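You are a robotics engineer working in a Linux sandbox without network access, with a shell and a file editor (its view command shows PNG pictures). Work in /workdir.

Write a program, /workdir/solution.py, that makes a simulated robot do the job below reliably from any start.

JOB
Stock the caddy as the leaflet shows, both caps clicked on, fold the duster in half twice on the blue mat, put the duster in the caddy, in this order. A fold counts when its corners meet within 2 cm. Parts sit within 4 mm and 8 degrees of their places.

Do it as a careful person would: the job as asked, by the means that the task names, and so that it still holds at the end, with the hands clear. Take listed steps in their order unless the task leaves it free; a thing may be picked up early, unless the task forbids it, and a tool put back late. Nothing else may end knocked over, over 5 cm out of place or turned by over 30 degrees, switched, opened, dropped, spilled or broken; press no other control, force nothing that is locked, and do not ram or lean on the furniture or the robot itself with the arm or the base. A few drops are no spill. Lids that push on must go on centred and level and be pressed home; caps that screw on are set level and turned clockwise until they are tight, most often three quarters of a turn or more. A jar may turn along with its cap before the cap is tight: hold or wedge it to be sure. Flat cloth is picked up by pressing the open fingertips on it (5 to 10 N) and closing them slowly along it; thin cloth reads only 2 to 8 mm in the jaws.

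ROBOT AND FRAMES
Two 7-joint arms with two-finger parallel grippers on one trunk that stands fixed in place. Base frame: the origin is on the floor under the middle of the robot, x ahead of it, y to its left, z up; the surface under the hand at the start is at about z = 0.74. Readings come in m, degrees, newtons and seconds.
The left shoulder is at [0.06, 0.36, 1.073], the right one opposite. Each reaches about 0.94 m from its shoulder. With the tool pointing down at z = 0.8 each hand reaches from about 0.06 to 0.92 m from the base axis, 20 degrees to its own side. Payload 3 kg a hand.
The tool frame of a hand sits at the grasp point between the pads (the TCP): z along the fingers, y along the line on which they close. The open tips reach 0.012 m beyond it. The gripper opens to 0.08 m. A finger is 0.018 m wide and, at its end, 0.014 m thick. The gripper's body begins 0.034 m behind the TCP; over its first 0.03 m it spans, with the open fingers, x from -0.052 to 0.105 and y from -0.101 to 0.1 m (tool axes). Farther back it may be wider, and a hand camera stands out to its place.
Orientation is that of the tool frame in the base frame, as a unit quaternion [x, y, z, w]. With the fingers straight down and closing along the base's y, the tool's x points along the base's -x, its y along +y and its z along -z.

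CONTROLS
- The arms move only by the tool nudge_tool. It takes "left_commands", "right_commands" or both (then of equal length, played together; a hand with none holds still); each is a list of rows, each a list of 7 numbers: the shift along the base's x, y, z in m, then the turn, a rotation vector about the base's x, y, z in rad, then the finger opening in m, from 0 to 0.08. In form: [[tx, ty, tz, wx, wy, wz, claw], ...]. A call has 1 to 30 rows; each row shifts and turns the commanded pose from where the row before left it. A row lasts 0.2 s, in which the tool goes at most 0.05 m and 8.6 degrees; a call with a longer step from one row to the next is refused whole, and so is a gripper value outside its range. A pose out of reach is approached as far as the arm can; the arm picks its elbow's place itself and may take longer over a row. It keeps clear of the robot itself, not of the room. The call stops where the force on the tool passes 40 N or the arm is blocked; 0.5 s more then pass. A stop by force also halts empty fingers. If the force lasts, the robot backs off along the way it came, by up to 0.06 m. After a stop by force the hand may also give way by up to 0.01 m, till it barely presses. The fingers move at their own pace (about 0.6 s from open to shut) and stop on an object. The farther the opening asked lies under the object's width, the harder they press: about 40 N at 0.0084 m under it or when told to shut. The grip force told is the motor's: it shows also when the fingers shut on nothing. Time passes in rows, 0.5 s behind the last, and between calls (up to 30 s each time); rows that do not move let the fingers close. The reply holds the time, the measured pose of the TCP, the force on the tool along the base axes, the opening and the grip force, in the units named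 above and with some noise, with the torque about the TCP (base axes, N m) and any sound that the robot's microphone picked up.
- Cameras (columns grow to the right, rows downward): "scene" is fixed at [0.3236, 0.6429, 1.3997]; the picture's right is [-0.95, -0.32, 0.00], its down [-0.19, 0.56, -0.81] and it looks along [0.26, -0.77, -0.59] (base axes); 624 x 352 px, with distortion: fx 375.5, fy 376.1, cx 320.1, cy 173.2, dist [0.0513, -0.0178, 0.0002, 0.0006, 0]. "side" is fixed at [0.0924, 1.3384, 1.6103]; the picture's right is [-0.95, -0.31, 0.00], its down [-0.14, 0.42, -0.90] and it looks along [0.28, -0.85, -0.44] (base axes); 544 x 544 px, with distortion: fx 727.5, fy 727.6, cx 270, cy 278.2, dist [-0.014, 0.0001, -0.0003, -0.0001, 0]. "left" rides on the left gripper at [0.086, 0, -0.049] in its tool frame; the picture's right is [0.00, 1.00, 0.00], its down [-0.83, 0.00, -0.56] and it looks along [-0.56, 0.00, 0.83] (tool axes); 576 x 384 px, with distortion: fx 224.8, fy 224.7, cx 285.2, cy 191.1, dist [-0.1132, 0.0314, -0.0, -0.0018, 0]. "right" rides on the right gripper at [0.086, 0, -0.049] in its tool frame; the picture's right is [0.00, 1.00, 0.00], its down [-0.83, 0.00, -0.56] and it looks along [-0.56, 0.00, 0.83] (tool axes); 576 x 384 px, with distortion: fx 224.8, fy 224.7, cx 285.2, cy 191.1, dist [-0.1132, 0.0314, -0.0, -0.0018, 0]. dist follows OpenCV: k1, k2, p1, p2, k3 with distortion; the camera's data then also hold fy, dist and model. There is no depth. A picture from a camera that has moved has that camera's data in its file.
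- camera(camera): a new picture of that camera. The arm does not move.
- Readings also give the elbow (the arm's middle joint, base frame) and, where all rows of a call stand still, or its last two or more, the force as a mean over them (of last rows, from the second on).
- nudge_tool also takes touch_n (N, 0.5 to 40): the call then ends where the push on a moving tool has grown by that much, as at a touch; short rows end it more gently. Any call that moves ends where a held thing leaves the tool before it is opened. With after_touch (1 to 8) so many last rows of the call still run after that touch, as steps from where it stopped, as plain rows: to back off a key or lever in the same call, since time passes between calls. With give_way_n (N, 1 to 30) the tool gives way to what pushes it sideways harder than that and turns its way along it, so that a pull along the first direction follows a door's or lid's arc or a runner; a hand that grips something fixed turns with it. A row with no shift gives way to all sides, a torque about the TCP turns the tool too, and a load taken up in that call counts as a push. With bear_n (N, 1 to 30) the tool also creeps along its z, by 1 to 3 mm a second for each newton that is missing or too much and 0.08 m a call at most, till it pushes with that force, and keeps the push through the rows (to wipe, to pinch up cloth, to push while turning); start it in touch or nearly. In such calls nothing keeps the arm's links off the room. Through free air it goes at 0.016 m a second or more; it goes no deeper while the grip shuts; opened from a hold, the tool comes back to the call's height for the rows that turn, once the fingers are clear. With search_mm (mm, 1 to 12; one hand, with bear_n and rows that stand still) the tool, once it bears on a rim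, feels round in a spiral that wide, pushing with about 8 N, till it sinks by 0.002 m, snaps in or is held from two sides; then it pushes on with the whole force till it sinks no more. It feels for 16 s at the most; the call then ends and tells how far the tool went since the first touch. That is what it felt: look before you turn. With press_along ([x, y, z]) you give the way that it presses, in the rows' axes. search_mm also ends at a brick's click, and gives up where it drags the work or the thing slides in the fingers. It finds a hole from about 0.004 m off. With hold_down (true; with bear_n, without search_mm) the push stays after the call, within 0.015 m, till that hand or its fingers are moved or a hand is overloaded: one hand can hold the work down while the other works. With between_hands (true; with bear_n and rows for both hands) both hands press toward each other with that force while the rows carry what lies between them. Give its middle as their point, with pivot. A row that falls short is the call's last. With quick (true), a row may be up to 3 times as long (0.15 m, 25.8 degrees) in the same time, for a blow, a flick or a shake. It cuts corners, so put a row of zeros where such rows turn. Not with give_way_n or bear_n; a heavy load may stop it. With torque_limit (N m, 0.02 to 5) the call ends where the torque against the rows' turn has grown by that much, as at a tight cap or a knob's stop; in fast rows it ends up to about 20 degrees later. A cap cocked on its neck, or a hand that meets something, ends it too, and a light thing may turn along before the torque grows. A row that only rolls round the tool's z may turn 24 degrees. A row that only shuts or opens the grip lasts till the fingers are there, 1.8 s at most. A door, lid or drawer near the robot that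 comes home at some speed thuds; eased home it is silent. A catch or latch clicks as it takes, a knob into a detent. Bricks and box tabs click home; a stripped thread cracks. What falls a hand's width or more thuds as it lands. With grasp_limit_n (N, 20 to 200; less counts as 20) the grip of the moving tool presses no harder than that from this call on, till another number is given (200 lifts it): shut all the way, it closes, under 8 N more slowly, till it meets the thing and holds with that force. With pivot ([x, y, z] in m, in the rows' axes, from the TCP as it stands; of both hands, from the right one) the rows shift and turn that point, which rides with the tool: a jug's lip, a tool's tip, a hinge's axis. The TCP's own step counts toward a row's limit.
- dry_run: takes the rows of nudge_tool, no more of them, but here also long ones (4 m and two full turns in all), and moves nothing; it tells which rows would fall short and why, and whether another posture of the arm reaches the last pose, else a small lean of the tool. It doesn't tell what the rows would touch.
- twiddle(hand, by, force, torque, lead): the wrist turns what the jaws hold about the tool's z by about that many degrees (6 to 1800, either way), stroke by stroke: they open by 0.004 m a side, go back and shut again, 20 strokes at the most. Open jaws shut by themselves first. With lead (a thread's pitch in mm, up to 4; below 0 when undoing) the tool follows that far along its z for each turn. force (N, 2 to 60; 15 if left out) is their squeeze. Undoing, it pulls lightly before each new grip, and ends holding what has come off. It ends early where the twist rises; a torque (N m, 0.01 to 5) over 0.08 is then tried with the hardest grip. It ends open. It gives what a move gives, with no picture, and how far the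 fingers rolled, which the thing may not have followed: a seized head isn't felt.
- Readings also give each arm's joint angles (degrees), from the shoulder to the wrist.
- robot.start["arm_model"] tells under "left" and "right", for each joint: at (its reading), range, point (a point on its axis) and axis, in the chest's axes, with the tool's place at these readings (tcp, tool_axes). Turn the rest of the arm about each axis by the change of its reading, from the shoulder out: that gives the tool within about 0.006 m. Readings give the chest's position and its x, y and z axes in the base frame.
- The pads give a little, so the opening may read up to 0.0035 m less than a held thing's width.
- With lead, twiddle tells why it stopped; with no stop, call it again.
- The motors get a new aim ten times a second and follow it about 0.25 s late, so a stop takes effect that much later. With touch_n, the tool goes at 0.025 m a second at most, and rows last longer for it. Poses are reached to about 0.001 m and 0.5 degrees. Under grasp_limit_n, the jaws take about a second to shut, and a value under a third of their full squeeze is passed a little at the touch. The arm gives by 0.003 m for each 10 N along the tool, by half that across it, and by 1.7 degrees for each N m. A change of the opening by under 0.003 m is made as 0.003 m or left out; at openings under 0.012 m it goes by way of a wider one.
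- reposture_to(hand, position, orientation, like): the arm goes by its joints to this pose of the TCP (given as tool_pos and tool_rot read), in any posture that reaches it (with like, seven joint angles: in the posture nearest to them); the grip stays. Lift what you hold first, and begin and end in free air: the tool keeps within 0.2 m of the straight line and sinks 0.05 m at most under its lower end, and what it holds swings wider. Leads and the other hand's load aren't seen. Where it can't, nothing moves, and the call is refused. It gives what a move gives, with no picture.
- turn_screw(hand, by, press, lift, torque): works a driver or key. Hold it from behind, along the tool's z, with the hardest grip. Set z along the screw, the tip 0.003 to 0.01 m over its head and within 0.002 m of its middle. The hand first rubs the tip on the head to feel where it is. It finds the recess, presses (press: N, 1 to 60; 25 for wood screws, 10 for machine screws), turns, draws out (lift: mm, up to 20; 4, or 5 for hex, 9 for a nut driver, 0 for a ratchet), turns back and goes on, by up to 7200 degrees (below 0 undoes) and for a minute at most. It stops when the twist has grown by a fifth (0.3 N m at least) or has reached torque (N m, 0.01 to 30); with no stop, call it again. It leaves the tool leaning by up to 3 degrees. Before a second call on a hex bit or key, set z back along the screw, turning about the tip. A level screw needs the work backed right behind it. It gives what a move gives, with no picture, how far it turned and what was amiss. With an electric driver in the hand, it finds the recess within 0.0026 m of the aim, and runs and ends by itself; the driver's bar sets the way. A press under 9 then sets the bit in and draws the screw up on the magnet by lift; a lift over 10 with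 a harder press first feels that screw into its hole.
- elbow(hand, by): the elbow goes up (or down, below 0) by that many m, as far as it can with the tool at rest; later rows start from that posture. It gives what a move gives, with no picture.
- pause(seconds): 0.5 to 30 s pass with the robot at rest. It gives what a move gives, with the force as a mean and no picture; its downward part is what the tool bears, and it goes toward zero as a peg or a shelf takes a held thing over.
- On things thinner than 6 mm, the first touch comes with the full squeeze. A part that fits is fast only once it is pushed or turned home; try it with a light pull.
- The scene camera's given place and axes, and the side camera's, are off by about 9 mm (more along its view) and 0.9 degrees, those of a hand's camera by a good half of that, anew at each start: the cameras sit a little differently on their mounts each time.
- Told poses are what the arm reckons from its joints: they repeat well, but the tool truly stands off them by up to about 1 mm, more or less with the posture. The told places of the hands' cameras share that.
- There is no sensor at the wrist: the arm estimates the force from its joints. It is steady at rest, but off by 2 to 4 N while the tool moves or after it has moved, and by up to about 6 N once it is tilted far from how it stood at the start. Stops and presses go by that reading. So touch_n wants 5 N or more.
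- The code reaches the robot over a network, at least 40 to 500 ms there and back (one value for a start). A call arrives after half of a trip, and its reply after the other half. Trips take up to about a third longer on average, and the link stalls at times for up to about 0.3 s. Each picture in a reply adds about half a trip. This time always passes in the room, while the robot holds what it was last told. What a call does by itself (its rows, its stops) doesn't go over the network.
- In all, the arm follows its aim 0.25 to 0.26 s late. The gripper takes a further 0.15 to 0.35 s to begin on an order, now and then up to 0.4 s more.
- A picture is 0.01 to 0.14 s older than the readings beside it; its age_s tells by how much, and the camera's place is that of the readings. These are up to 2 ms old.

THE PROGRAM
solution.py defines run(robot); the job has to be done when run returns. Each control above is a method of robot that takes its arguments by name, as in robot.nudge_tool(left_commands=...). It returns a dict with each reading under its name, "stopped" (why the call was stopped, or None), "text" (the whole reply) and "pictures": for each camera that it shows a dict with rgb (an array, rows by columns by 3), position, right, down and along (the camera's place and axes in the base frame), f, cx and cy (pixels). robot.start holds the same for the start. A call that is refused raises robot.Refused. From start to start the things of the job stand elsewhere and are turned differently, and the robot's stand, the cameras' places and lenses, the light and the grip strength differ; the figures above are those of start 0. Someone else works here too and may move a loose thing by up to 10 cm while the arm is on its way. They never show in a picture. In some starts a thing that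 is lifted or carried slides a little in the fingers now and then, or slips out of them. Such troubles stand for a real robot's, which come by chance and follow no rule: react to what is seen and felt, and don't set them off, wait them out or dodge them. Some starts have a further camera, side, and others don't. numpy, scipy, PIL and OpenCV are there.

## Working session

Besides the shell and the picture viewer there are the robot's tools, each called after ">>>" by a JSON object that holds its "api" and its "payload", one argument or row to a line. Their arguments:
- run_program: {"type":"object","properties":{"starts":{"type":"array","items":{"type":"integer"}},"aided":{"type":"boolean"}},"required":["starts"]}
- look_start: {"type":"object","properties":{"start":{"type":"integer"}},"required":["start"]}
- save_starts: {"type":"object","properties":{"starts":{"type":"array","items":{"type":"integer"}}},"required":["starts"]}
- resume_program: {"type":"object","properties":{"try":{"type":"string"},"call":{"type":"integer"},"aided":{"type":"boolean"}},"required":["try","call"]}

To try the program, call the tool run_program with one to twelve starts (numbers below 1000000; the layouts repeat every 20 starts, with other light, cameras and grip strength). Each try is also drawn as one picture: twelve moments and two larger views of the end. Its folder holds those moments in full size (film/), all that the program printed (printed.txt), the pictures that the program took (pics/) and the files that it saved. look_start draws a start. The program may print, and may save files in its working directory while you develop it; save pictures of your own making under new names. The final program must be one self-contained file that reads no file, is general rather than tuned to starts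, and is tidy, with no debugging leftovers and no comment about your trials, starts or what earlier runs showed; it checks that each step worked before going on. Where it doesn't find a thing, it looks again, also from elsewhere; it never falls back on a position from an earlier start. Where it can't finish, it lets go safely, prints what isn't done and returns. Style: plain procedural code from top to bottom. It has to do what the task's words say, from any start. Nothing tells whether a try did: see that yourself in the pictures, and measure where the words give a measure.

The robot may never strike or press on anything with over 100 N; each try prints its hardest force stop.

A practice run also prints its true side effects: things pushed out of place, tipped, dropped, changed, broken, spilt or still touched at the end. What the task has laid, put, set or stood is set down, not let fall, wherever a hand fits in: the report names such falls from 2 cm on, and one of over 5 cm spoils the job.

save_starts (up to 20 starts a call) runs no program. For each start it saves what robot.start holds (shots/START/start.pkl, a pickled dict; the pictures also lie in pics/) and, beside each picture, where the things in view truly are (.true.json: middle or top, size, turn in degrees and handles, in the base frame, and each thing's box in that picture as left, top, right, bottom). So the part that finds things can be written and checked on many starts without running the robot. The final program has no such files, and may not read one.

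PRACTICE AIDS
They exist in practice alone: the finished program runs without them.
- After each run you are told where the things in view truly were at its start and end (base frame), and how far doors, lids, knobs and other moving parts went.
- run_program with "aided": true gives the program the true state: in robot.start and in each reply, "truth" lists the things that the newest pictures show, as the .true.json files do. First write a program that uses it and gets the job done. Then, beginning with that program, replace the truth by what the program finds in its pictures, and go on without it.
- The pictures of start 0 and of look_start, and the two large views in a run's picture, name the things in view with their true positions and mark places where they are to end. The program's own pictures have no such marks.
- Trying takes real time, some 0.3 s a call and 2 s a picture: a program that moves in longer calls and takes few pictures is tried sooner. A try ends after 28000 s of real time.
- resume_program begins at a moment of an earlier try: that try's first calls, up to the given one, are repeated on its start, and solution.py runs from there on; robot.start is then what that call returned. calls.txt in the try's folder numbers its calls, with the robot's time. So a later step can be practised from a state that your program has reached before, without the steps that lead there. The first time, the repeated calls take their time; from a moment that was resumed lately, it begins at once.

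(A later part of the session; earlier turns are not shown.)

```bash
cd /workdir && cat src/d_stock.py
```

```text
# ---------------------------------------------------------------- keeping the hand clear

# The hand as boxes in the tool frame: from x, to x, half the width in y, from and to how far behind the TCP.
HAND_BOXES = [(-0.024, 0.024, 0.103, 0.034, 0.11), (-0.033, 0.033, 0.103, 0.06, 0.15),
              (-0.053, 0.0, 0.022, 0.044, 0.1), (0.0, 0.107, 0.02, 0.038, 0.1)]
HAND_CORNERS = np.vstack([grid(box[:2], (-box[2], box[2]), (-box[3], -box[4])) for box in HAND_BOXES])
SHELF_CORNER = np.array([0.2, -0.03])            # of the shelves beside the table, from the mat's near right corner


def arm_points(hand, place, along):
    """Where the wrist and the elbow come to be, and the side to which the forearm bulges."""
    knuckle = place - 0.207 * along - SHOULDERS[hand]
    outward = unit(knuckle - (knuckle @ along) * along)
    wrist = knuckle - 0.088 * outward
    span, way = np.linalg.norm(wrist), unit(wrist)
    ahead = (span ** 2 + 0.327 ** 2 - 0.393 ** 2) / (2 * span)
    elbow = ahead * way + np.sqrt(max(0.327 ** 2 - ahead ** 2, 0)) * unit(UP - way[2] * way)
    return wrist + SHOULDERS[hand], elbow + SHOULDERS[hand], np.cross(along, outward) * np.sign(SHOULDERS[hand][1])


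def spare_reach(hand, place, angles):
    """How far the arm is from being stretched or folded up in this pose; negative where it cannot take it."""
    yaw, lean = np.append(angles, 0)[:2]
    if abs(yaw - middle_yaw(hand, place)) > 150 - abs(lean):
        return -1.0
    wrist = arm_points(hand, place, facing(*np.ravel(angles)).apply(UP))[0]
    span = np.linalg.norm(wrist - SHOULDERS[hand])
    return min(0.705 - span, span - 0.24)


def wrist_balls(hand, place, along):
    """Balls (x, y, z, radius) that fill the wrist and the forearm."""
    wrist, elbow, bulge = arm_points(hand, place, along)
    forearm = ((0, 0, 0.06), (0.075, 0, 0.056), (0.075, 0.07, 0.045), (0.06, 0.14, 0.042), (0, 0.2, 0.065))
    return np.array([(*(place - behind * along), 0.048) for behind in (0.13, 0.16, 0.19, 0.22, 0.25)]
                    + [(*(wrist + aside * bulge + back * unit(elbow - wrist)), radius) for aside, back, radius in forearm])


def arm_balls(hand, place, angles):
    """The whole hand and forearm as balls, for the other hand to keep clear of."""
    turn = facing(*np.ravel(angles))
    skin = np.vstack([grid(np.linspace(low, high, 3), np.linspace(-half, half, int(half / 0.015) + 1), (-near, -far))
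                      for low, high, half, near, far in HAND_BOXES])
    return np.vstack([np.c_[place + turn.apply(skin), np.zeros(len(skin))],
                      wrist_balls(hand, place, turn.apply(UP)) + (0, 0, 0, 0.022)])


def clearance(hand, place, angles, opening, points):
    """How near the hand and the forearm come to points or balls."""
    turn = facing(*np.ravel(angles))
    local = turn.inv().apply(points[:, :3] - place)
    fingers = [(-0.01, 0.01, opening / 2 + 0.015, -TIP, 0.01), (-0.012, 0.012, opening / 2 + 0.028, 0.01, 0.04)]
    gaps = [np.linalg.norm(points[:, :3] - ball[:3], axis=1) - ball[3] for ball in wrist_balls(hand, place, turn.apply(UP))]
    for low, high, half, near, far in HAND_BOXES + fingers:
        outside = np.abs(local - ((low + high) / 2, 0, -(near + far) / 2)) - ((high - low) / 2, half, (far - near) / 2)
        gaps.append(np.linalg.norm(np.maximum(outside, 0), axis=1) + np.minimum(outside.max(axis=1), 0))
    return np.min(gaps - points[:, 3:].sum(axis=1), initial=1.0)


def room_around(job, hand, place, angles, opening, points):
    """How near the arm comes to the points, the table and the shelves."""
    turn = facing(*np.ravel(angles))
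    wrist, elbow, _ = arm_points(hand, place, turn.apply(UP))
    corners = place + turn.apply(HAND_CORNERS)
    beyond = on_mat(job, np.vstack([corners, place - 0.26 * turn.apply(UP), wrist])) - SHELF_CORNER
    shelves = np.linalg.norm(np.maximum(beyond, 0), axis=1) + np.minimum(beyond.max(axis=1), 0)
    shelves[-2:] -= 0.052
    post = np.linalg.norm(on_mat(job, elbow) - SHELF_CORNER + 0.02) - 0.17
    return min(clearance(hand, place, angles, opening, points), shelves.min(), post, corners[:, 2].min() - TABLE)


def obstacles(job, but=()):
    """Points on the leaflet, the post of the shelves, the caddy and the parts."""
    board = board_points(np.linspace(-LEAFLET_HALF, LEAFLET_HALF, 22), np.linspace(0, 1, 16))
    prop = np.array([(0.193 - 0.1 * k, y, 0.185 * k) for y in (-0.19, 0.19) for k in np.linspace(0, 1, 8)])
    post = grid(*SHELF_CORNER, np.arange(0, 0.7, 0.015))
    rim = np.linspace(-0.09, 0.09, 13)
    caddy = np.vstack([grid(np.linspace(-0.032, 0.032, 5), rim, BLOCK_TOP), grid(TRAY_MIDDLE - 0.09, rim, 0.02),
                       grid(TRAY_MIDDLE + rim, (-0.09, 0.09), 0.02)])
    points = [placed(np.vstack([board, prop]), job["leaflet"]), placed(post, job["mat"]), placed(caddy, job["caddy"])]
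    return np.vstack(points + [hull_of(name, *pose) for name, pose in job["parts"].items() if name not in but])


def travel(job, hand, goal, angles, claw=None):
    """Goes up, across and down to the goal, on a way that keeps clear of everything; returns why it stopped."""
    angles = np.append(angles, [0, 0])[:3]
    start, start_angles, points = tool_pos(job, hand), tool_angles(job, hand), obstacles(job)
    inward = unit(mat_point(job, 0.1, 0.35) - (start + goal)[:2] / 2)
    ways = []
    for extra, aside in ((0, 0), (0.05, 0), (0, 0.07), (0.1, 0), (0.05, 0.07), (0.05, 0.14), (0.16, 0), (0.22, 0.07)):
        height = min(max(start[2], goal[2], TABLE + 0.13) + extra, max(start[2], goal[2], TABLE + 0.36)) - TABLE
        way = [(at(start, height), start_angles), (at(goal, height), angles), (goal, angles)]
        if aside:
            way[1:1] = [(at(start[:2] + aside * inward, height), start_angles), (at(goal[:2] + aside * inward, height), angles)]
        gaps = [room_around(job, hand, first + k * (last - first), first_angles + k * (last_angles - first_angles), OPEN, points)
                for (first, first_angles), (last, last_angles) in zip(way, way[1:-1]) for k in np.linspace(0, 1, 13)]
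        ways.append((min(gaps), way))
        if min(gaps) >= min(0.012, gaps[0] - 0.002, gaps[-1] - 0.002):
            break
    return follow(job, {hand: max(ways, key=lambda way: way[0])[1]}, claw=claw, rest=1) or tuck_elbow(job, hand)


def park(job, hand):
    """Takes a hand out of the other's way."""
    if hand == "left":
        place = at((0.45, max(mat_point(job, 0, MAT_SIZE[1])[1] + 0.22, 0.38)), 0.3)
    else:
        place = at((0.45, job["mat"][1] + 0.14), 0.3)
    if np.linalg.norm(tool_pos(job, hand) - place) > 0.05:
        travel(job, hand, place, -70 if hand == "left" else 45)


def look_from(job, xy, height, yaw, lean=0.0):
    """A picture of the right hand's camera from about this pose, drawn toward the open mat where need be."""
    points, inward = obstacles(job), unit(mat_point(job, 0.15, 0.35) - xy[:2])
    for k in range(16):
        place = at(xy[:2] + 0.015 * k * inward, height)
        if room_around(job, "right", place, (yaw, lean), OPEN, points) > 0.015 and spare_reach("right", place, (yaw, lean)) > 0:
            break
    travel(job, "right", place, (yaw, lean))
    return look(job, "right")


def best_angles(job, place, opening, but, leans, lift):
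    """The yaw and lean with which the right hand has most room at a place and above it."""
    points = obstacles(job, but)
    points = points[np.linalg.norm(points[:, :2] - place[:2], axis=1) < 0.35]
    yaw_now, outward = tool_angles(job, "right")[0], middle_yaw("right", place) - 45

    def merit(angles):
        reach = min(spare_reach("right", place + rise * UP, angles) for rise in (0, lift))
        if reach < 0:
            return reach - 1
        room = min(room_around(job, "right", place + rise * UP, angles, opening, points) for rise in (0, lift / 2, lift))
        from_duster = clearance("right", place, angles, opening, job["heap"])
        bumps = sum(np.linalg.norm(place[:2] - spot[:2]) < 0.03 and np.abs(angles - tried).max() < 25 for spot, tried in job["bumps"])
        return (min(room, 0.016) + 0.3 * min(from_duster, 0.012) + 0.2 * min(reach, 0.015) - 1e-4 * abs(angles[1])
                - 1e-5 * abs(angles[0] - yaw_now) - 4e-5 * max(abs(angles[0] - outward) - 80, 0) - 0.02 * bumps)

    return max(grid(outward + np.arange(-105, 186, 7.5), leans), key=merit)


# ---------------------------------------------------------------- stocking the caddy

def find_heap(job, views):
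    """Points inside the crumpled duster."""
    points = placed(grid(np.arange(0, 0.5, 0.012), np.arange(0, MAT_SIZE[1], 0.012), (0.005, 0.02, 0.035, 0.05)), job["mat"])
    pixels = [project(view, points)[:, None] for view in views]
    seen = np.array([sample(view["masks"]["seen"], own)[:, 0] for view, own in zip(views, pixels)])
    yellow = np.array([sample(view["masks"]["yellow"], own)[:, 0] for view, own in zip(views, pixels)])
    return points[(yellow * seen).sum(axis=0) > np.maximum(0.8 * seen.sum(axis=0), 1.5)]


def survey(job):
    """Finds the mat, the leaflet, the caddy and the parts, and how the right hand's camera sits on its mount."""
    views = [make_view(job, hand, job["now"]["pictures"][hand]) for hand in HANDS]
    follow(job, {hand: [(at(tool_pos(job, hand), 0.38), None)] for hand in HANDS})
    for ahead in (0.42, 0.58, 0.32):
        follow(job, {"left": [(at((ahead, 0.32), 0.38), -70)], "right": [(at((ahead, -0.2), 0.4), (0, -15))]}, rest=1)
        views += [look(job, hand) for hand in HANDS]
        job["mat"], mat_rating = find_mat(views)
        job["caddy"], caddy_rating = find_caddy(views, (*mat_point(job, 0.25, 0.25), 0), (0.24, 0.24, 180))
        if min(mat_rating, caddy_rating) > 0.4:
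            break
    else:
        raise RuntimeError("the mat or the caddy was not found")
    job["leaflet"], _ = find_leaflet(job, views)
    views += [look_from(job, mat_point(job, ahead, left), 0.26, yaw) for ahead, left, yaw in ((0.16, 0.42, 0), (0.3, 0.28, 0))]
    for _ in range(3):
        close = [look_from(job, job["caddy"][:2] + ahead * heading(yaw), height, yaw)
                 for yaw, height, ahead in ((0, 0.24, 0.0), (-75, 0.13, 0.02), (0, 0.13, 0.0), (0, 0.13, 0.07), (80, 0.13, 0.02))]
        values, share = calibrate(job, close, find_caddy(close, job["caddy"], (0.12, 0.12, 36))[0])
        print("calib", values.round(3), round(share, 2))  # dev
        if share > 0.75:
            break
        job["caddy"], _ = find_caddy(close[-1:], job["caddy"], (0.12, 0.12, 36))
    else:
        raise RuntimeError("the holes of the caddy were not found")
    job["caddy"], job["mount"]["right"] = values[:3], values[3:]
    views = [mounted(view, values[3:]) for view in views[1:-2:2] + views[-2:] + close]
    job["mat"], _ = find_mat(views, job["mat"])
    job["leaflet"], _ = find_leaflet(job, views)
    job["heap"] = find_heap(job, views)
    job["duster"] = job["heap"].mean(axis=0)[:2] if len(job["heap"]) else mat_point(job, 0.2, 0.5)
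    for name in PARTS:
        pose, rating = find_standing(job, views, name, mat_point(job, 0.3, 0.33), 0.33)
        print(name, pose[0].round(4), round(rating, 2))  # dev
        if rating > 0.2:
            job["parts"][name] = pose


def update_things(job, view, held=None):
    """Follows the caddy and the loose parts that the view shows, in case someone has moved them."""
    pose, share = fit_caddy(job, view, job["caddy"])
    outline = caddy_outline(view, job["caddy"])
    near = np.linalg.norm(view["place"][:2] - job["caddy"][:2]) < 0.22
    if near and share < 0.5 and unhidden(job, outline).mean() > 0.5:
        pose, share = fit_caddy(job, view, match_holes(view, find_caddy([view], job["caddy"], (0.12, 0.12, 48))[0]))
        print("caddy sought", pose, share)  # dev
    if near and share > 0.6 and unhidden(job, outline).mean() > 0.4:
        job["caddy"] = pose
        job["parts"].update({name: (seat_of(job, name), UP) for name in job["stocked"]})
    for name, (foot, axis) in list(job["parts"].items()):
        rating, count = rate_part([past_others(job, view, name)], name, foot, axis)
        if name not in job["stocked"] + [held] and count[0] > 0.9 and rating[0] < 0.2:
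            pose, rating = find_standing(job, [view], name, foot, 0.12)
            print("  moved?", name, pose[0].round(4), round(rating, 2))  # dev
            if rating > 0.55:
                job["parts"][name] = pose


def search_part(job, name):
    """Looks for a part from one place after another."""
    views = []
    job["parts"].pop(name, None)
    for ahead, left, yaw in ((0.14, 0.36, 0), (0.28, 0.2, 0), (0.24, 0.42, -60), (0.2, 0.36, 80), (0.08, 0.2, 20)):
        views.append(look_from(job, mat_point(job, ahead, left), 0.24, yaw))
        pose, rating = find_standing(job, views, name, mat_point(job, 0.3, 0.33), 0.38)
        print("  search", name, pose[0].round(4), round(rating, 2))  # dev
        if len(views) > 1 and rating > 0.4:
            job["parts"][name] = pose
            return
    raise RuntimeError(f"the {name} was not found")


def seat_of(job, name):
    """Where the foot of a part belongs."""
    part = PARTS[name]
    if "on" in part:
        return seat_of(job, part["on"]) + part["seat"] / 1000 * UP
    return placed([(0, HOLES[part["hole"]][0], FLOOR)], job["caddy"])[0]


def pick_part(job, name):
    """Grips a standing part; returns its foot and axis in the tool frame, or None."""
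    part = PARTS[name]
    width, grip = part["radius"] / 500, part["grip"] / 1000
    opening = width + 0.018
    hover = max(0.125, part["height"] / 1000 + 0.035)
    for _ in range(4):
        if name not in job["parts"]:
            search_part(job, name)
        before = {other: pose[0] for other, pose in job["parts"].items()}
        angles = best_angles(job, at(before[name], grip), opening, [name], (0, 10, 20, 30, -15, -30), 0.12)
        side = heading(angles[0] + 90)
        side = 0.05 * side * np.sign(side @ (mat_point(job, 0.15, 0.35) - before[name][:2])) * (angles[1] < -10)
        travel(job, "right", at(before[name][:2] + side, hover), angles, opening)
        view = look(job, "right")
        update_things(job, view)
        pose, rating = find_standing(job, [view], name, job["parts"][name][0], 0.02)
        print("hover", name, angles.round(), pose[0].round(4), round(rating, 2))  # dev
        if rating < (0.22 if np.linalg.norm(pose[0] - before[name]) < 0.003 else 0.4):
            del job["parts"][name]
            continue
        job["parts"][name] = pose
        if all(np.linalg.norm(job["parts"][other][0] - foot) < 0.006 for other, foot in before.items()):
            break
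    else:
        return None

    grip = max(grip, 0.014 + 0.006 * abs(np.sin(np.radians(angles[1]))))
    if follow(job, {"right": [(at(pose[0], hover), angles), (at(pose[0], grip), angles)]}, step=0.02, rest=1):
        job["bumps"].append((pose[0], angles))
        return None
    set_claw(job, ["right"], 0, grasp_limit_n=24 if "on" in part else 30)
    print("  grip", tool_pos(job, "right"), jaw_width(job, "right"))  # dev
    if abs(jaw_width(job, "right") - width + 0.001) > 0.004:
        set_claw(job, ["right"], opening)
        return None
    del job["parts"][name]
    into_tool = tool_rot(job, "right").inv()
    return into_tool.apply(pose[0] - tool_pos(job, "right")) * (1, 0, 1), unit(into_tool.apply(UP) * (1, 0, 1))


def held_pose(job, held):
    return tool_pos(job, "right") + tool_rot(job, "right").apply(held[0]), tool_rot(job, "right").apply(held[1])


def still_held(job, name):
    return jaw_width(job, "right") > 0.008


def track_held(job, view, name, held):
    """How the part lies in the fingers now: it may have slid or swung between the pads."""
    def slid(values):
        values = np.asarray(values, float)
        swing = Rotation.from_rotvec(values[..., 3:] * (0, 1, 0), degrees=True)
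        return swing.apply(held[0]) + values[..., :3], swing.apply(held[1])

    def pose_of(values):
        return held_pose(job, slid(values))

    (foot, axis), share = fit_part(job, [view], name, pose_of, [np.zeros(4)], (0.0005, 0.0003, 0.0015, 0.3))
    first = share  # dev
    if share < 0.8:
        rough, _ = best_pose(lambda values: rate_part([view], name, *pose_of(values))[0],
                             (0, 0, 0.004, 0), (0.009, 0, 0.021, 40), (0.003, 1, 0.003, 5))
        starts = [rough + (x, 0, -0.6 * x, swing) for x in (-0.004, 0, 0.004) for swing in (-6, 0, 6)]
        starts += [(0, 0, down, swing) for down in (0, 0.003, 0.006) for swing in (-6, 0, 6)]
        moved, moved_share = fit_part(job, [view], name, pose_of, starts, (0.002, 0.0003, 0.003, 6))
        if moved_share > share + 0.12:
            (foot, axis), share = moved, moved_share
    into_tool = tool_rot(job, "right").inv()
    new = into_tool.apply(foot - tool_pos(job, "right")), into_tool.apply(axis)
    print("  held", round(first, 2), round(share, 2), ((new[0] - held[0]) * 1000).round(1), (57.3 * (new[1] - held[1])).round(1))  # dev
    return new, share


def bring_over(job, held, goal, yaw):
    """The hand's place and angles that set the held part upright with its foot at the goal."""
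    angles = (yaw, np.degrees(np.arctan2(-held[1][0], -held[1][2])))
    return goal - facing(*angles).apply(held[0]), angles


def push_home(job, name, held, seat):
    """Lowers the part into its hole or clicks the cap on; returns whether it is home."""
    def left_to_go():
        return held_pose(job, held)[0][2] - seat[2]

    is_cap = "on" in PARTS[name]
    job["heard"] = ""
    shift(job, "right", -(left_to_go() + 0.004) * UP, step=0.0025, touch_n=6)
    print("  touch", round(left_to_go(), 4), job["heard"], ((held_pose(job, held)[0] - seat) * 1000).round(1))  # dev
    if left_to_go() > 0.006:
        play(job, {"right": [[0] * 7] * 4}, bear_n=6, search_mm=4, press_along=[0, 0, -1])
        shift(job, "right", -(left_to_go() + 0.004) * UP, step=0.0025, touch_n=6)
        print("  searched", round(left_to_go(), 4), job["heard"], ((held_pose(job, held)[0] - seat) * 1000).round(1))  # dev
    if is_cap and "snap" not in job["heard"] and left_to_go() < 0.006:
        shift(job, "right", -(left_to_go() + 0.011) * UP, step=0.0015, touch_n=28)
        print("  pressed", round(left_to_go(), 4), job["heard"])  # dev
    return "snap" in job["heard"] if is_cap else left_to_go() < 0.006


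def is_seated(job, view, name):
    """Whether the view shows the part in its place; its exact foot is noted."""
    seat = seat_of(job, name)
    (foot, _), share = fit_part(job, [view], name, lambda xy: (np.append(xy, seat[2]), UP), [seat[:2]], (0.003, 0.003), BLOCK_TOP + 0.003)
    print("  seated", name, ((foot - seat) * 1000).round(1), round(share, 2))  # dev
    return share > 0.5 and np.linalg.norm(foot - seat) < 0.008


def place_part(job, name, held):
    """Carries the held part to its place and lets go of it there."""
    part = PARTS[name]
    base = part.get("on")
    opening = part["radius"] / 500 + (0.03 if base else 0.012)
    mouth = (PARTS[base]["height"] - part["seat"]) / 1000 if base else BLOCK_TOP - FLOOR
    shift(job, "right", (TABLE + 0.118 - held_pose(job, held)[0][2]) * UP, step=0.025)
    for _ in range(4):
        if not still_held(job, name):
            break
        place, (_, lean) = bring_over(job, held, seat_of(job, name), 0)
        yaw = best_angles(job, at(seat_of(job, name), place[2] - TABLE), opening, [base], [lean], 0.06)[0]
        if travel(job, "right", *bring_over(job, held, seat_of(job, name) + (mouth + 0.015) * UP, yaw)) and still_held(job, name):
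            job["bumps"].append((seat_of(job, name), (yaw, lean)))
            continue
        if not still_held(job, name):
            break
        view, planned = look(job, "right"), seat_of(job, name)
        held, _ = track_held(job, view, name, held)
        job["parts"][name] = held_pose(job, held)
        update_things(job, view, name)
        del job["parts"][name]
        seat = seat_of(job, name)
        print("  over", yaw.round(), job["caddy"].round(4))  # dev
        if np.linalg.norm(seat - planned) > 0.008:
            continue
        move(job, "right", *bring_over(job, held, seat + (mouth + 0.003) * UP, yaw), step=0.006, rest=1)
        if push_home(job, name, held, seat):
            break
        shift(job, "right", (mouth + 0.02) * UP, step=0.01)
    else:
        raise RuntimeError(f"the {name} does not go into its place")
    set_claw(job, ["right"], opening)
    move(job, "right", at(tool_pos(job, "right"), max(0.135, tool_pos(job, "right")[2] - TABLE)), step=0.02, rest=1)


def stock_part(job, name):
    for _ in range(6):
        held = pick_part(job, name)
        if held is None:
            continue
        place_part(job, name, held)
        view = look(job, "right")
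        update_things(job, view)
        if is_seated(job, view, name):
            job["stocked"].append(name)
            job["parts"][name] = (seat_of(job, name), UP)
            return
    raise RuntimeError(f"the {name} is not in its place")


def check_stock(job):
    """Looks at the caddy anew, from several sides if need be; returns the parts that are not in their places."""
    park(job, "left")
    seen = set()
    for turn in (0, 35, 70):
        yaw = job["caddy"][2] + turn
        view = look_from(job, job["caddy"][:2] - 0.01 * heading(yaw), 0.15, yaw)
        update_things(job, view)
        for name in set(job["stocked"]) - seen:
            if is_seated(job, view, name):
                seen |= {name, PARTS[name].get("on", name)}
        if seen == set(job["stocked"]):
            break
    for name in set(job["stocked"]) - seen:
        job["stocked"].remove(name)
        del job["parts"][name]
    return [name for name in PARTS if name not in seen]


def stock_caddy(job):
    missing = list(PARTS)
    for _ in range(3):
        for name in missing:
            stock_part(job, name)
        missing = check_stock(job)
        if not missing:
            return
    raise RuntimeError(f"the {missing[0]} does not stay in its place")
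```

```bash
cd /workdir && cat src/t_common.py src/t_x.py src/t_all.py; cat fs.py rs.py ll.sh; grep -n "rel" runs/065_start27/printed.txt | head; ls runs | tail -20
```

```text
def say(job, tag, hand='right'):
    n=job['now']
    print(tag, n['clock'], n[hand+'_tool_pos'], n[hand+'_wrist_force'], n[hand+'_gripper_width'], n[hand+'_gripper_force'], (n['stopped'] or '')[:20])
def begin(robot):
    return {'robot': robot, 'now': robot.start, 'claw': {h: (0.0 if robot.start[h+'_gripper_force']>3 else min(0.08,robot.start[h+'_gripper_width'])) for h in HANDS}, 'T': {}, 'heard':'',
      'balance':{}, 'mount':{h:np.zeros(6) for h in HANDS}, 'parts':{}, 'stocked':[], 'bumps':[], 'tried':[], 'heap':np.zeros((0,3))}
_play = play
def play(job, rows, **o):
    s = _play(job, rows, **o)
    if s and 'as much as was asked' not in s: print('STOP', job['now']['clock'], s[:80], '' if 'held thing' in s else [(job['now'][h+'_tool_pos'],job['now'][h+'_elbow'],job['now'][h+'_joint angles']) for h in rows])
    x={k:v for k,v in job['now'].items() if not k.startswith(('left_','right_','chest','text','clock','stopped','pict','truth','arm_m','head','stops so')) and 'joints allow' not in k}
    if x: print('NOTE', job['now']['clock'], x)
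    return s
def dump(job):
    print('STATE', repr({k:(job[k].round(5).tolist()) for k in ('mat','leaflet','caddy')}|{'mount':job['mount']['right'].round(4).tolist()}))
def snap(job,cam):
    r=job['robot'].camera(camera=cam)
    for t in r.get('truth',[]):
        if t['name']=='duster': job['T']=t
    return r
_look=look
def look(job,hand):
    real=job['robot']
    class Spy:
        def camera(self,camera):
            r=real.camera(camera=camera); job['rgb']=r['pictures'][camera]['rgb']
            for t in r.get('truth',[]):
                if t['name']=='duster': job['T']=t
            return r
    job['robot']=Spy()
    try: return _look(job,hand)
    finally: job['robot']=real
def report(job,outline):
    job['n']=job.get('n',0)+1
    Q=corners_of(outline); C=np.array(job['T'].get('own_corners',np.zeros((4,3))))[:,:2]
    gaps=[int(1000*np.linalg.norm(C[i]-C[k])) for i in range(4) for k in range(i) if np.linalg.norm(C[i]-C[k])<.1]
    print('SEE',job['n'],job['now']['clock'],job['T'].get('lies_open'),job['T'].get('top_z'),cs(job),'Q',str((Q*1000).round().astype(int).tolist()).replace(',',''),(sides_of(Q)*1000).round(),gaps)
    draw(job,outline,{},{})
def draw(job,outline,spots,angles,inward=None):
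    if spots: print(' grip',{h:(spots[h].round(3).tolist(),np.round(angles[h]).tolist()) for h in spots})
    c=(outline.min(0)+outline.max(0))/2; t=np.arange(-0.2,0.2,0.00125)[:320]
    X=np.stack(np.broadcast_arrays(c[0]-t[:,None],c[1]-t[None,:],TABLE+0.002),-1)
    im=cv2.remap(job['rgb'][:,:,::-1].copy(),project(job['view'],X).astype(np.float32),None,cv2.INTER_CUBIC)
    px=lambda p:(int(round((c[1]-p[1]+.2)*800)),int(round((c[0]-p[0]+.2)*800)))
    for p in outline[::3]: cv2.circle(im,px(p),0,(255,255,255),-1)
    for i,p in enumerate(job['T'].get('own_corners',[])): cv2.circle(im,px(p),2,(0,0,255),-1); cv2.putText(im,str(i),px(p),0,.4,(0,0,255))
    for h,p in spots.items():
        d=heading(angles[h][0]+90)*0.015; cv2.line(im,px(p-d),px(p+d),(255,0,0) if h=='left' else (0,160,0),2)
    cv2.imwrite(f"see{job['n']:02d}.png",im)
    np.savez(f"see{job['n']:02d}.npz",outline=outline,corners=np.array(job['T'].get('own_corners',[])))
def restore(job,st):
    for k in ('mat','leaflet','caddy'): job[k]=np.array(st[k])
    job['mount']['right']=np.array(st['mount']); job['stocked']=list(PARTS); job['parts']={n:(seat_of(job,n),UP) for n in PARTS}
    job['duster']=mat_point(job,0.16,0.5)

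ST0={'mat':[0.40096,-0.51544,0.24],'leaflet':[0.85336,-0.1006,3.24],'caddy':[0.66621,-0.38576,-0.154],'mount':[0.5074,-0.5396,-6.2138,0.3376,0.5252,-0.4082]}
def corners(job): return np.array(job['T']['own_corners'])[:,:2]
def cs(job): return ' '.join('(%d %d %d)'%tuple(np.round((np.array(c)-(0,0,TABLE))*1000)) for c in job['T'].get('own_corners',[]))
def shot(job,*hands):
    for h in hands: snap(job,h); job['k']=job.get('k',0)+1
    print('  C',job['now']['clock'],cs(job),[((tool_pos(job,h)-(0,0,TABLE))*1000).round().astype(int).tolist() for h in hands if h in HANDS])
ST65={'mat': [0.4012, -0.566, 0.2], 'leaflet': [0.77987, -0.16947, 0.8], 'caddy': [0.6852, -0.46599, 0.6997], 'mount': [-2.5823, 1.8713, 1.4882, 0.5059, -0.0078, -0.2412]}
ST30={'mat': [0.4488, -0.5168, -0.13333], 'leaflet': [0.86785, -0.08232, 0.13333], 'caddy': [0.61677, -0.43639, -97.46314], 'mount': [2.3467, 0.7201, 8.7258, 0.2787, -0.5084, -0.4847]}
ST31={'mat': [0.1984, -0.5168, -0.06667], 'leaflet': [0.65084, -0.12531, 0.73333], 'caddy': [0.46602, -0.38559, 0.04623], 'mount': [-2.3548, 5.9405, -3.1353, 0.3147, -0.094, -0.0953]}
ST58={'mat': [0.349, -0.5666, -0.2], 'leaflet': [0.79432, -0.18014, 0.0], 'caddy': [0.50188, -0.48377, -92.15363], 'mount': [-0.9503, -2.4721, 5.1102, -0.4904, 0.2965, -0.0078]}
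def keep(job,v,c,level,ways,found):
    job['m']=job.get('m',0)+1; C=np.array(job['T'].get('own_corners',np.zeros((4,3)))); G=C[:,None]-C
    np.savez_compressed(f"close{job['m']:02d}.npz",c=c[3],level=level,ways=ways,corners=C,rgb=job['rgb'],place=v['place'],axes=v['axes'],lens=v['lens'],dist=v['dist'],balance=np.append(*job['balance']['right']))
    print('GAP',job['m'],round(1000*np.linalg.norm(found[:,None]-found,axis=2).max(initial=0),1),'xy',round(1000*np.linalg.norm(G[...,:2],axis=2).max()),'3d',round(1000*np.linalg.norm(G,axis=2).max()))
def again(job):
    job['cycles']=job.get('cycles',0)+1; print('STOWED',job['now']['clock'])
    return job['cycles']<CYCLES and job['now']['clock']<1000
def resumed(robot):
    job=begin(robot); job['t0']=min(POINTS,key=lambda t:abs(t-robot.start['clock'])); restore(job,POINTS[job['t0']]); dump(job)
    job['duster']=(tool_pos(job,'right')+tool_rot(job,'right').apply(CAMERA_PLACE))[:2]
    return job
def rel(job):
    if 'truth' not in job['robot'].start: return
    snap(job,'right'); C=np.array(job['T']['own_corners'])*1000; print('   rel',(C[:,1]-C[2,1]).round(),(C[:,0]-C[2,0]).round(),C[:,2]-740,'trail',round(C[2,1]-1000*tool_pos(job,'right')[1]),jaw_width(job,'right'))

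def run(robot):
    job=resumed(robot); o=see_duster(job); c=corners_of(o)
    fold,yaw=c[0]+POS*(c[1]-c[0]),bearing(c[1]-c[0]); inward=heading(yaw+90)
    ang=plan_hands(job,{"right":fold},{"right":yaw},OPEN,(0,))[1]['right']
    def pose(opening):
        roll=np.degrees(THICK/max(opening+0.014,0.032))
        return at(fold+(DEPTH-opening/2)*inward,-opening/2*np.radians(roll)),rolled(ang,inward,roll)
    def row(a,b):
        (s,sa),(e,ea)=pose(a),pose(b); return [*(e-s),*(facing(*ea)*facing(*sa).inv()).as_rotvec(),b]
    op=np.linspace(DEPTH+.012,STOPAT,9); p=pose(op[0])
    hover_over(job,{'right':p[0][:2]},{'right':p[1]},op[0]); rel(job); press_on(job,['right'],6); rel(job)
    play(job,{'right':[row(a,b) for a,b in zip(op,op[1:])]},grasp_limit_n=200); rel(job)
    if RISE: shift(job,'right',RISE*UP)
    op=np.linspace(STOPAT,.004,4); play(job,{'right':[row(a,b) for a,b in zip(op,op[1:])]+[[0]*7]}); rel(job)
    lift_to(job,['right'],.052,step=.01,rest=2); rel(job)
    shift(job,'right',np.array([0,-.1,0]),step=.01); rel(job)
    lift_to(job,['right'],.028,step=.01); back_off(job); rel(job)
    print(' '*2000)

CYCLES=2
# fs.py prefixes : true corner offsets (BL BR AR rel. AL) after fold 1, fold 2 and in the tray
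import sys,glob,re,numpy as np
f=lambda v:'('+' '.join(str(int(round(x))) for x in v)+')'
for pre in sys.argv[1:]:
  for d in sorted(glob.glob('runs/'+pre+'*')):
    L=open(d+'/printed.txt').read().split('\n'); out=d[5:].replace('start',''); sees=[]; took=''
    for l in L:
        if l.startswith('SEE'):
            C=np.array([list(map(int,m.split())) for m in re.findall(r'\((-?\d+ -?\d+ -?\d+)\)',l)],float)
            Q=np.array(re.findall(r'-?\d+',l.split('Q')[1])[:8],float).reshape(4,2); sees.append((C,Q,l.split()[1]))
        if l.startswith('  took'): took=[round(1000*float(x)) for x in re.findall(r"'r': ([\d.]+)",l)]
        if l.startswith('FOLD1'):
            C,Q,n=sees[-1]; C0=sees[-2][0]
            if not len(C): out+=f"\n #{n} {l}"; continue
            near=np.argsort(C0[:,0])[:2]; far=np.argsort(C0[:,0])[2:]
            BR,BL=near[np.argsort(C0[near,1])]; AR,AL=far[np.argsort(C0[far,1])]
            out+=f"\n #{n} m{1000*float(l[6:]):.0f} L{f((C[BL]-C[AL])[:2])} R{f((C[BR]-C[AR])[:2])}"
        if l.startswith(('FOLD2','TRAY','TIDY','FIXED')):
            C,Q,n=sees[-1]
            if not len(C): out+=f" #{n} {l}"; continue
            k=np.argmin(np.linalg.norm(Q-C[AL,:2],axis=1)); u=Q[k-1]-Q[k]; u/=np.linalg.norm(u); R=np.array([[*u,0],[-u[1],u[0],0],[0,0,1]])
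            D=((C[[BL,BR,AR]]-C[AL])@R.T); G=C[:,None]-C
            tag={'FOLD2':f'F2 w{took[0]}','TIDY':'S','TRAY':f'\n     T#{n} w{took[0]} m{1000*float(l.split()[1]):.0f}','FIXED':'X'}[l.split()[0]]
            out+=f" |{tag} {''.join(f(x) for x in (D if l[:4]=='TRAY' else D[1:,:2]))} {np.linalg.norm(G[...,:2],axis=2).max():.0f}/{np.linalg.norm(G,axis=2).max():.0f}"
        if l.startswith('GAP'): out+=f" est{float(l.split()[2]):.0f}"
        if l.startswith('STOWED'): out+=' OK'
        if l.startswith(('Stopped','Not done')): out+='\n '+l[:70]
    print(out)
# rs.py try t [state_try] : registers the last nudge call at or before time t as a resume point (src/t_points.py)
import sys,re,os
d,t=sys.argv[1],float(sys.argv[2]); sd=sys.argv[3] if len(sys.argv)>3 else d
c=[l.split() for l in open(f'runs/{d}/calls.txt')]
c=[x for x in c if x[-1] in('nudge_tool','reposture_to') and float(x[1])<=t][-1]
st=[l for l in open(f'runs/{sd}/printed.txt') if l.startswith('STATE')][0][6:].strip()
if not os.path.exists('src/t_points.py'): open('src/t_points.py','w').write('POINTS={}\n')
open('src/t_points.py','a').write(f'POINTS[{c[1]}]={st} # {d} call {c[0]}\n')
print(d,'call',c[0],'t',c[1])
# ll.sh N : logs of last N runs, short
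cd /workdir; for d in $(ls -d runs/* | tail -$1); do echo "== $d"; grep -v -E '^ *$|^STATE' $d/printed.txt | sed -E 's/stopped in row [0-9]+//; s/; the commanded.*//' | cut -c1-230; done; date
101:   rel [19.  2.  0. -2.] [-3. -6.  0. -3.] [1. 3. 1. 2.] trail 101 0.0099
062_start3
062_start30
062_start33
062_start46
062_start48
063_start22
064_start32
065_start1
065_start10
065_start12
065_start16
065_start17
065_start18
065_start22
065_start27
065_start4
065_start5
065_start6
065_start8
066_start27
```

```bash
cd /workdir && sed -n 90,110p runs/065_start27/printed.txt | cut -c1-220; cat runs/066_start27/printed.txt | grep rel; for d in runs/065*; do echo $d; grep -E "^   rel" $d/printed.txt; done; python fs.py 065
```

```text
SEE 8 550.7 0.28 0.763 (485 77 1) (483 69 1) (491 55 1) (488 54 2) Q [[494 -71] [627 -68] [627 78] [477 74]] [133. 146. 149. 145.] [8, 22, 16, 23, 15, 3]
TIDY 0.012
GAP 1 8.8 xy 23 3d 23
  seated key cleaner [-0.2 -0.7  0. ] 1.0
  seated dusting brush [0.5 1.1 0. ] 1.0
  seated swab tube [0.4 0.5 0. ] 0.88
  seated screen spray [0.6 0.2 0. ] 0.56
  seated tube cap [-0.   0.5  0. ] 0.67
  seated spray cap [1.  0.3 0. ] 0.91
SEE 9 575.8 0.28 0.763 (485 77 1) (483 69 1) (491 55 1) (488 54 2) Q [[494 -71] [627 -68] [627 78] [478 74]] [133. 146. 149. 146.] [8, 22, 16, 23, 15, 3]
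  took 595.6 13 {'r': 0.0099} [6]
   rel [19.  2.  0. -2.] [-3. -6.  0. -3.] [1. 3. 1. 2.] trail 101 0.0099
SEE 10 620.4 0.26 0.772 (476 -397 15) (470 -415 8) (477 -406 5) (475 -408 7) Q [[473 -547] [606 -541] [615 -408] [463 -393]] [133. 133. 153. 154.] [18, 9, 11, 11, 8, 2]
TRAY 0.016 [77. 90.]
GAP 2 16.0 xy 19 3d 20
STOWED 629.4
SEE 11 638.6 0.26 0.772 (476 -397 15) (470 -415 8) (477 -406 5) (475 -408 7) Q [[471 -546] [606 -542] [615 -407] [464 -393]] [135. 135. 153. 153.] [18, 9, 11, 11, 8, 2]
STOP 656.9 stopped in row 4 (right hand): the held thing left the tool; the commanded pose  
  took 665.0 7 {'r': 0.0} [3]
STOP 672.2 stopped in row 3 (right hand): the held thing left the tool; the commanded pose  
  took 675.4 7 {'r': 0.0031} [3]
   rel [22. 14.  0. -1.] [-6. -8.  0. -3.] [1. 1. 1. 2.] trail 108 0.0556
   rel [22. 14.  0. -1.] [-6. -8.  0. -3.] [1. 1. 1. 2.] trail 108 0.0557
   rel [19. 11.  0. -1.] [-5. -7.  0. -3.] [1. 2. 1. 2.] trail 94 0.0176
   rel [19. 12.  0. -1.] [-7. -8.  0. -3.] [1. 1. 1. 2.] trail 89 0.0104
   rel [18. 11.  0. -2.] [-4. -6.  0. -2.] [1. 2. 1. 2.] trail 86 0.0101
   rel [17. 11.  0. -2.] [-3. -5.  0. -3.] [1. 2. 1. 2.] trail 89 0.0101
   rel [18. 11.  0. -2.] [-3. -5.  0. -3.] [1. 2. 1. 2.] trail 102 0.0241
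runs/065_start1
   rel [-2.  4.  0. 12.] [3. 5. 0. 4.] [2. 1. 9. 8.] trail 88 0.0038
   rel [-3.  0.  0.  8.] [-8.  2.  0. -6.] [11.  1.  2.  4.] trail 102 0.0094
   rel [ -8. -15.   0. -12.] [ 0.  1.  0. -4.] [1. 9. 8. 1.] trail 107 0.0094
   rel [13. -7.  0. -8.] [-6. -7.  0. -5.] [ 8. 16.  2.  3.] trail 89 0.0038
runs/065_start10
   rel [  4.  -9.   0. -13.] [-1. -5.  0. -1.] [ 9.  4.  4. 10.] trail 100 0.0035
   rel [ 3. 19.  0. -1.] [-3.  5.  0.  4.] [10.  7.  2.  1.] trail 104 0.0102
runs/065_start12
runs/065_start16
   rel [13.  0.  0. -4.] [-6. -7.  0.  0.] [1. 5. 1. 2.] trail 87 0.0049
   rel [ 0. 11.  0. -1.] [5. 1. 0. 8.] [ 2. 11.  6.  1.] trail 84 0.0087
runs/065_start17
   rel [-13. -26.   0. -18.] [-2. -1.  0. -5.] [2. 9. 6. 5.] trail 117 0.003
   rel [ 3. -4.  0. 12.] [0. 1. 0. 3.] [11.  1.  2.  1.] trail 90 0.0062
runs/065_start18
   rel [-18. -10.   0.   0.] [-2.  3.  0.  0.] [11. 20.  6.  1.] trail 110 0.0031
   rel [ 1.  9.  0. -4.] [-5. -4.  0.  0.] [9. 9. 2. 1.] trail 91 0.0047
runs/065_start22
   rel [ 14. -17.   0.  10.] [ -3. -10.   0.  -6.] [ 6.  9. 10.  6.] trail 105 0.0087
   rel [25. 20.  0. 32.] [-1.  2.  0. 22.] [5. 6. 7. 1.] trail 85 0.0084
   rel [-24.  -3.   0. -16.] [-6. -1.  0. -5.] [9. 1. 2. 2.] trail 118 0.0087
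   rel [-24. -14.   0. -13.] [-4. 14.  0. -1.] [14.  3.  1.  6.] trail 117 0.0087
   rel [32. 16.  0. 27.] [ 9. 11.  0. 12.] [ 3.  9. 15.  1.] trail 84 0.0072
   rel [ -6. -19.   0. -38.] [ 3. -2.  0. -5.] [ 5.  2. 10. 10.] trail 100 0.0038
   rel [-28.  -2.   0. -15.] [-4.  2.  0.  0.] [4. 1. 6. 6.] trail 118 0.0084
runs/065_start27
   rel [19.  2.  0. -2.] [-3. -6.  0. -3.] [1. 3. 1. 2.] trail 101 0.0099
runs/065_start4
   rel [-11.  -4.   0.  -1.] [3. 1. 0. 5.] [17.  5.  6.  7.] trail 103 0.0033
   rel [ 14. -16.   0.  -1.] [0. 2. 0. 6.] [1. 5. 2. 3.] trail 90 0.0036
   rel [ 2. 18.  0. 13.] [11. 14.  0. 31.] [ 2.  1.  2. 17.] trail 83 0.0036
runs/065_start5
   rel [-2. 14.  0. -6.] [13. 12.  0. 17.] [ 8. 14.  1.  1.] trail 106 0.0076
runs/065_start6
   rel [ 6. -3.  0. 15.] [ 0.  1.  0. -2.] [13.  1.  3.  5.] trail 84 0.0035
   rel [ 5. 17.  0.  0.] [-1.  8.  0. -1.] [14.  7.  2.  1.] trail 98 0.0084
runs/065_start8
   rel [-8.  1.  0. -6.] [2. 3. 0. 3.] [ 4.  1. 11.  1.] trail 94 0.0094
065_1
 #6 m5 L(-2 2) R(-1 10) |F2 w4 (0 12)(-1 5) 12/20 |S (-1 15)(-4 9) 15/16 est0 |
     T#10 w4 m18 (-1 -13 -2)(-2 -1 5)(-6 -12 6) 13/14 est16 OK
 #19 m4 L(-3 1) R(-1 7) |F2 w4 (-8 9)(-5 7) 12/21 |S (-8 12)(-8 12) 15/18 est0 |
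     T#23 w9 m11 (0 1 2)(-3 4 2)(-9 -14 9) 19/20 est19
 #32 m5 L(-6 -5) R(-13 -7) |F2 w3 (-4 15)(9 -1) 21/21 |S (-4 16)(-1 9) 19/19 est8 |
     T#36 w9 m9 (-4 -4 1)(-1 -1 8)(-2 -18 9) 18/20 est22
 #42 m4 L(-2 -7) R(-6 1) |F2 w3 (-7 19)(-4 0) 23/24 |S (-7 20)(-7 4) 25/25 est18 |
     T#46 w4 m8 (-3 -13 -2)(-9 5 5)(-10 -14 13) 19/21 est0 OK
065_10
 #7 m6 L(-6 -6) R(-6 -3) |F2 w3 (-2 16)(7 -4) 24/24 |S (-4 16)(-3 1) 23/24 est15 |
     T#11 w4 m4 (-5 -11 0)(2 -3 7)(3 -17 6) 17/18 est20
 #20 m5 L(-2 0) R(-2 5) |F2 w3 (-1 22)(9 -28) 51/57 |S (-1 26)(-8 21) 26/26 est0 |
     T#24 w10 m14 (-3 0 5)(5 12 13)(-3 -6 12) 19/19 est0 OK
065_12
 Stopped: the duster was not found.
 Not done: the duster does not lie in the caddy with its corners togeth
065_16
 #7 m4 L(2 -11) R(-6 -1) |F2 w4 (-5 14)(0 -1) 20/20 |S (-5 14)(-6 1) 19/19 est14 |
     T#11 w5 m16 (-1 -3 2)(-5 13 0)(-6 -1 4) 16/16 est16 OK
 #17 m7 L(-5 4) R(-5 8) |F2 w3 (-8 13)(-4 6) 15/20 |S (-8 15)(-6 7) 17/18 est8 |
     T#21 w9 m15 (-5 -12 1)(-10 -2 11)(-12 -12 5) 17/18 est0 OK
065_17
 #6 m4 L(-3 -6) R(-5 -4) |F2 w3 (0 13)(7 -5) 19/25 |S (-2 15)(-2 2) 21/21 est14 |
     T#10 w3 m19 (-1 -5 2)(2 5 4)(2 -22 6) 27/27 est29
 #16 m9 L(-10 -14) R(-2 -5)
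 #29 m9 L(4 -12) R(3 -4)
 #34 m3 L(-3 3) R(-2 11) |F2 w4 (0 11)(3 2) 11/19 |S (0 15)(-3 8) 15/15 est0 |
     T#38 w6 m18 (-2 1 3)(1 13 2)(-1 2 12) 13/15 est0 OK
065_18
 #7 m6 L(3 -1) R(-5 3) |F2 w5 (1 1)(5 -2) 6/21 |S (-1 3)(-1 0) 3/14 est4 |
     T#11 w3 m8 (1 -1 6)(8 -13 18)(2 -21 9) 21/24 est23
 #18 m3 L(-2 5) R(-9 9) |F2 w3 (-4 10)(0 2) 11/18 |S (-4 14)(-6 6) 15/17 est7 |
     T#22 w5 m6 (-1 1 2)(-3 12 10)(-5 0 9) 12/16 est12 OK
065_22
 #5 m4 L(-3 -4) R(5 -1) |F2 w4 (3 -5)(-3 -21) 21/22 |S (1 -3)(-9 -19) 21/22 est19 |
     T#9 w9 m10 (-1 -2 0)(5 -15 1)(-3 -31 -2) 31/31 est28
 #16 m6 L(-22 -7) R(-3 -1) |F2 w3 (-15 -6)(-12 -24) 27/32 |S (-16 -3)(-17 -21) 27/28 est15 |
     T#20 w8 m17 (-23 -6 5)(-23 -21 6)(-28 -45 10) 53/54 est43
 #33 m7 L(0 5) R(8 8) |F2 w4 (5 -4)(4 -8) 11/24 |S (-6 -3)(-9 -5) 13/16 est0 |
     T#37 w9 m11 (2 1 3)(-2 -18 -7)(-5 -30 -1) 32/32 est33
 #46 m5 L(-16 16) R(7 8) |F2 w5 (-9 8)(-15 -4) 20/35 |S (-17 8)(-19 6) 20/24 est0 |
     T#50 w9 m12 (-13 13 -2)(-10 -4 4)(-18 -20 7) 34/35 est34
 #57 m5 L(-3 4) R(0 16) |F2 w3 (2 -4)(1 -18) 22/35 |S (-2 0)(-11 -7) 15/23 est0 |
     T#61 w7 m14 (-3 3 4)(-1 -16 9)(-13 -35 16) 39/41 est48
 #68 m4 L(-5 -7) R(3 0) |F2 w3 (0 7)(37 -108) 121/121 |S (-5 11)(45 -114) 135/135 est0 |
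     T#72 w4 m8 (-3 -18 -3)(-4 -4 4)(-9 -36 5) 37/37 est34
 #79 m6 L(-4 1) R(5 4) |F2 w5 (-4 -4)(-1 -8) 10/20 |S (-5 -4)(-8 -6) 10/15 est0 |
     T#83 w8 m9 (-1 2 5)(-1 -16 5)(-9 -30 5) 33/33 est32
 Not done: the duster does not lie in the caddy with its corners togeth
065_27
 #6 m5 L(0 -2) R(-2 0) |F2 w4 (1 -12)(16 -54) 57/60 |S (-5 22)(-8 14) 23/23 est9 |
     T#10 w10 m16 (-2 -2 2)(-2 9 10)(-6 -10 3) 19/20 est16 OK
 #16 m18 L(-3 0) R(-2 8) OK
065_4
 #16 m3 L(-1 7) R(-3 8) |F2 w7 (-3 7)(1 3) 8/16 |S (-5 8)(-6 6) 9/15 est5 |
     T#20 w3 m8 (0 1 2)(3 -5 2)(2 -13 13) 14/19 est19
 #27 m4 L(16 -5) R(3 2) |F2 w3 (5 18)(21 -6) 28/31 |S (0 20)(7 -9) 30/31 |S (0 20)(4 -9) 29/29 est0 |
     T#32 w4 m15 (4 -2 1)(-5 4 1)(-3 -24 0) 27/27 est32
 #40 m6 L(-3 -15) R(23 -6) |F2 w4 (20 5)(-5 -11) 31/35 |S (20 9)(-11 -4) 33/36 est0 |
     T#44 w4 m18 (-4 -18 2)(14 -15 17)(-13 -28 18) 31/36 est15 OK
065_5
 #9 m4 L(10 -2) R(0 2) |F2 w3 (17 15)(-4 -1) 26/31 |S (22 17)(-8 3) 33/34 est25 |S (22 18)(-11 3) 36/37 est26
 #25 m4 L(-17 5) R(-11 4) |F2 w4 (-2 28)(5 15) 28/34 |S (-7 29)(-3 19) 30/33 est0 |
     T#29 w8 m18 (-18 3 0)(-4 8 21)(-5 -3 10) 18/25 est33
 Stopped: the duster does not lie flat.
 Not done: the duster does not lie in the caddy with its corners togeth
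065_6
 #14 m4 L(-1 4) R(-3 5) |F2 w4 (-3 17)(3 -3) 21/30 |S (-3 17)(-2 8) 17/18 est12 |
     T#18 w4 m13 (-3 -6 2)(-4 10 7)(-3 1 14) 16/17 est12 OK
 #24 m6 L(2 1) R(3 14) |F2 w4 (7 17)(2 15) 18/23 |S (8 16)(-4 21) 21/23 est0 |
     T#28 w8 m15 (2 0 2)(10 8 12)(0 -5 13) 16/17 est12 OK
065_8
 #11 m5 L(1 -2) R(0 11) |F2 w4 (0 6)(1 1) 9/17 |S (2 5)(-3 5) 9/11 est0 |
     T#15 w9 m11 (-1 -2 3)(-2 9 0)(-5 5 11) 11/13 est8 OK
 #29 m8 L(26 5) R(-18 -5) OK
```

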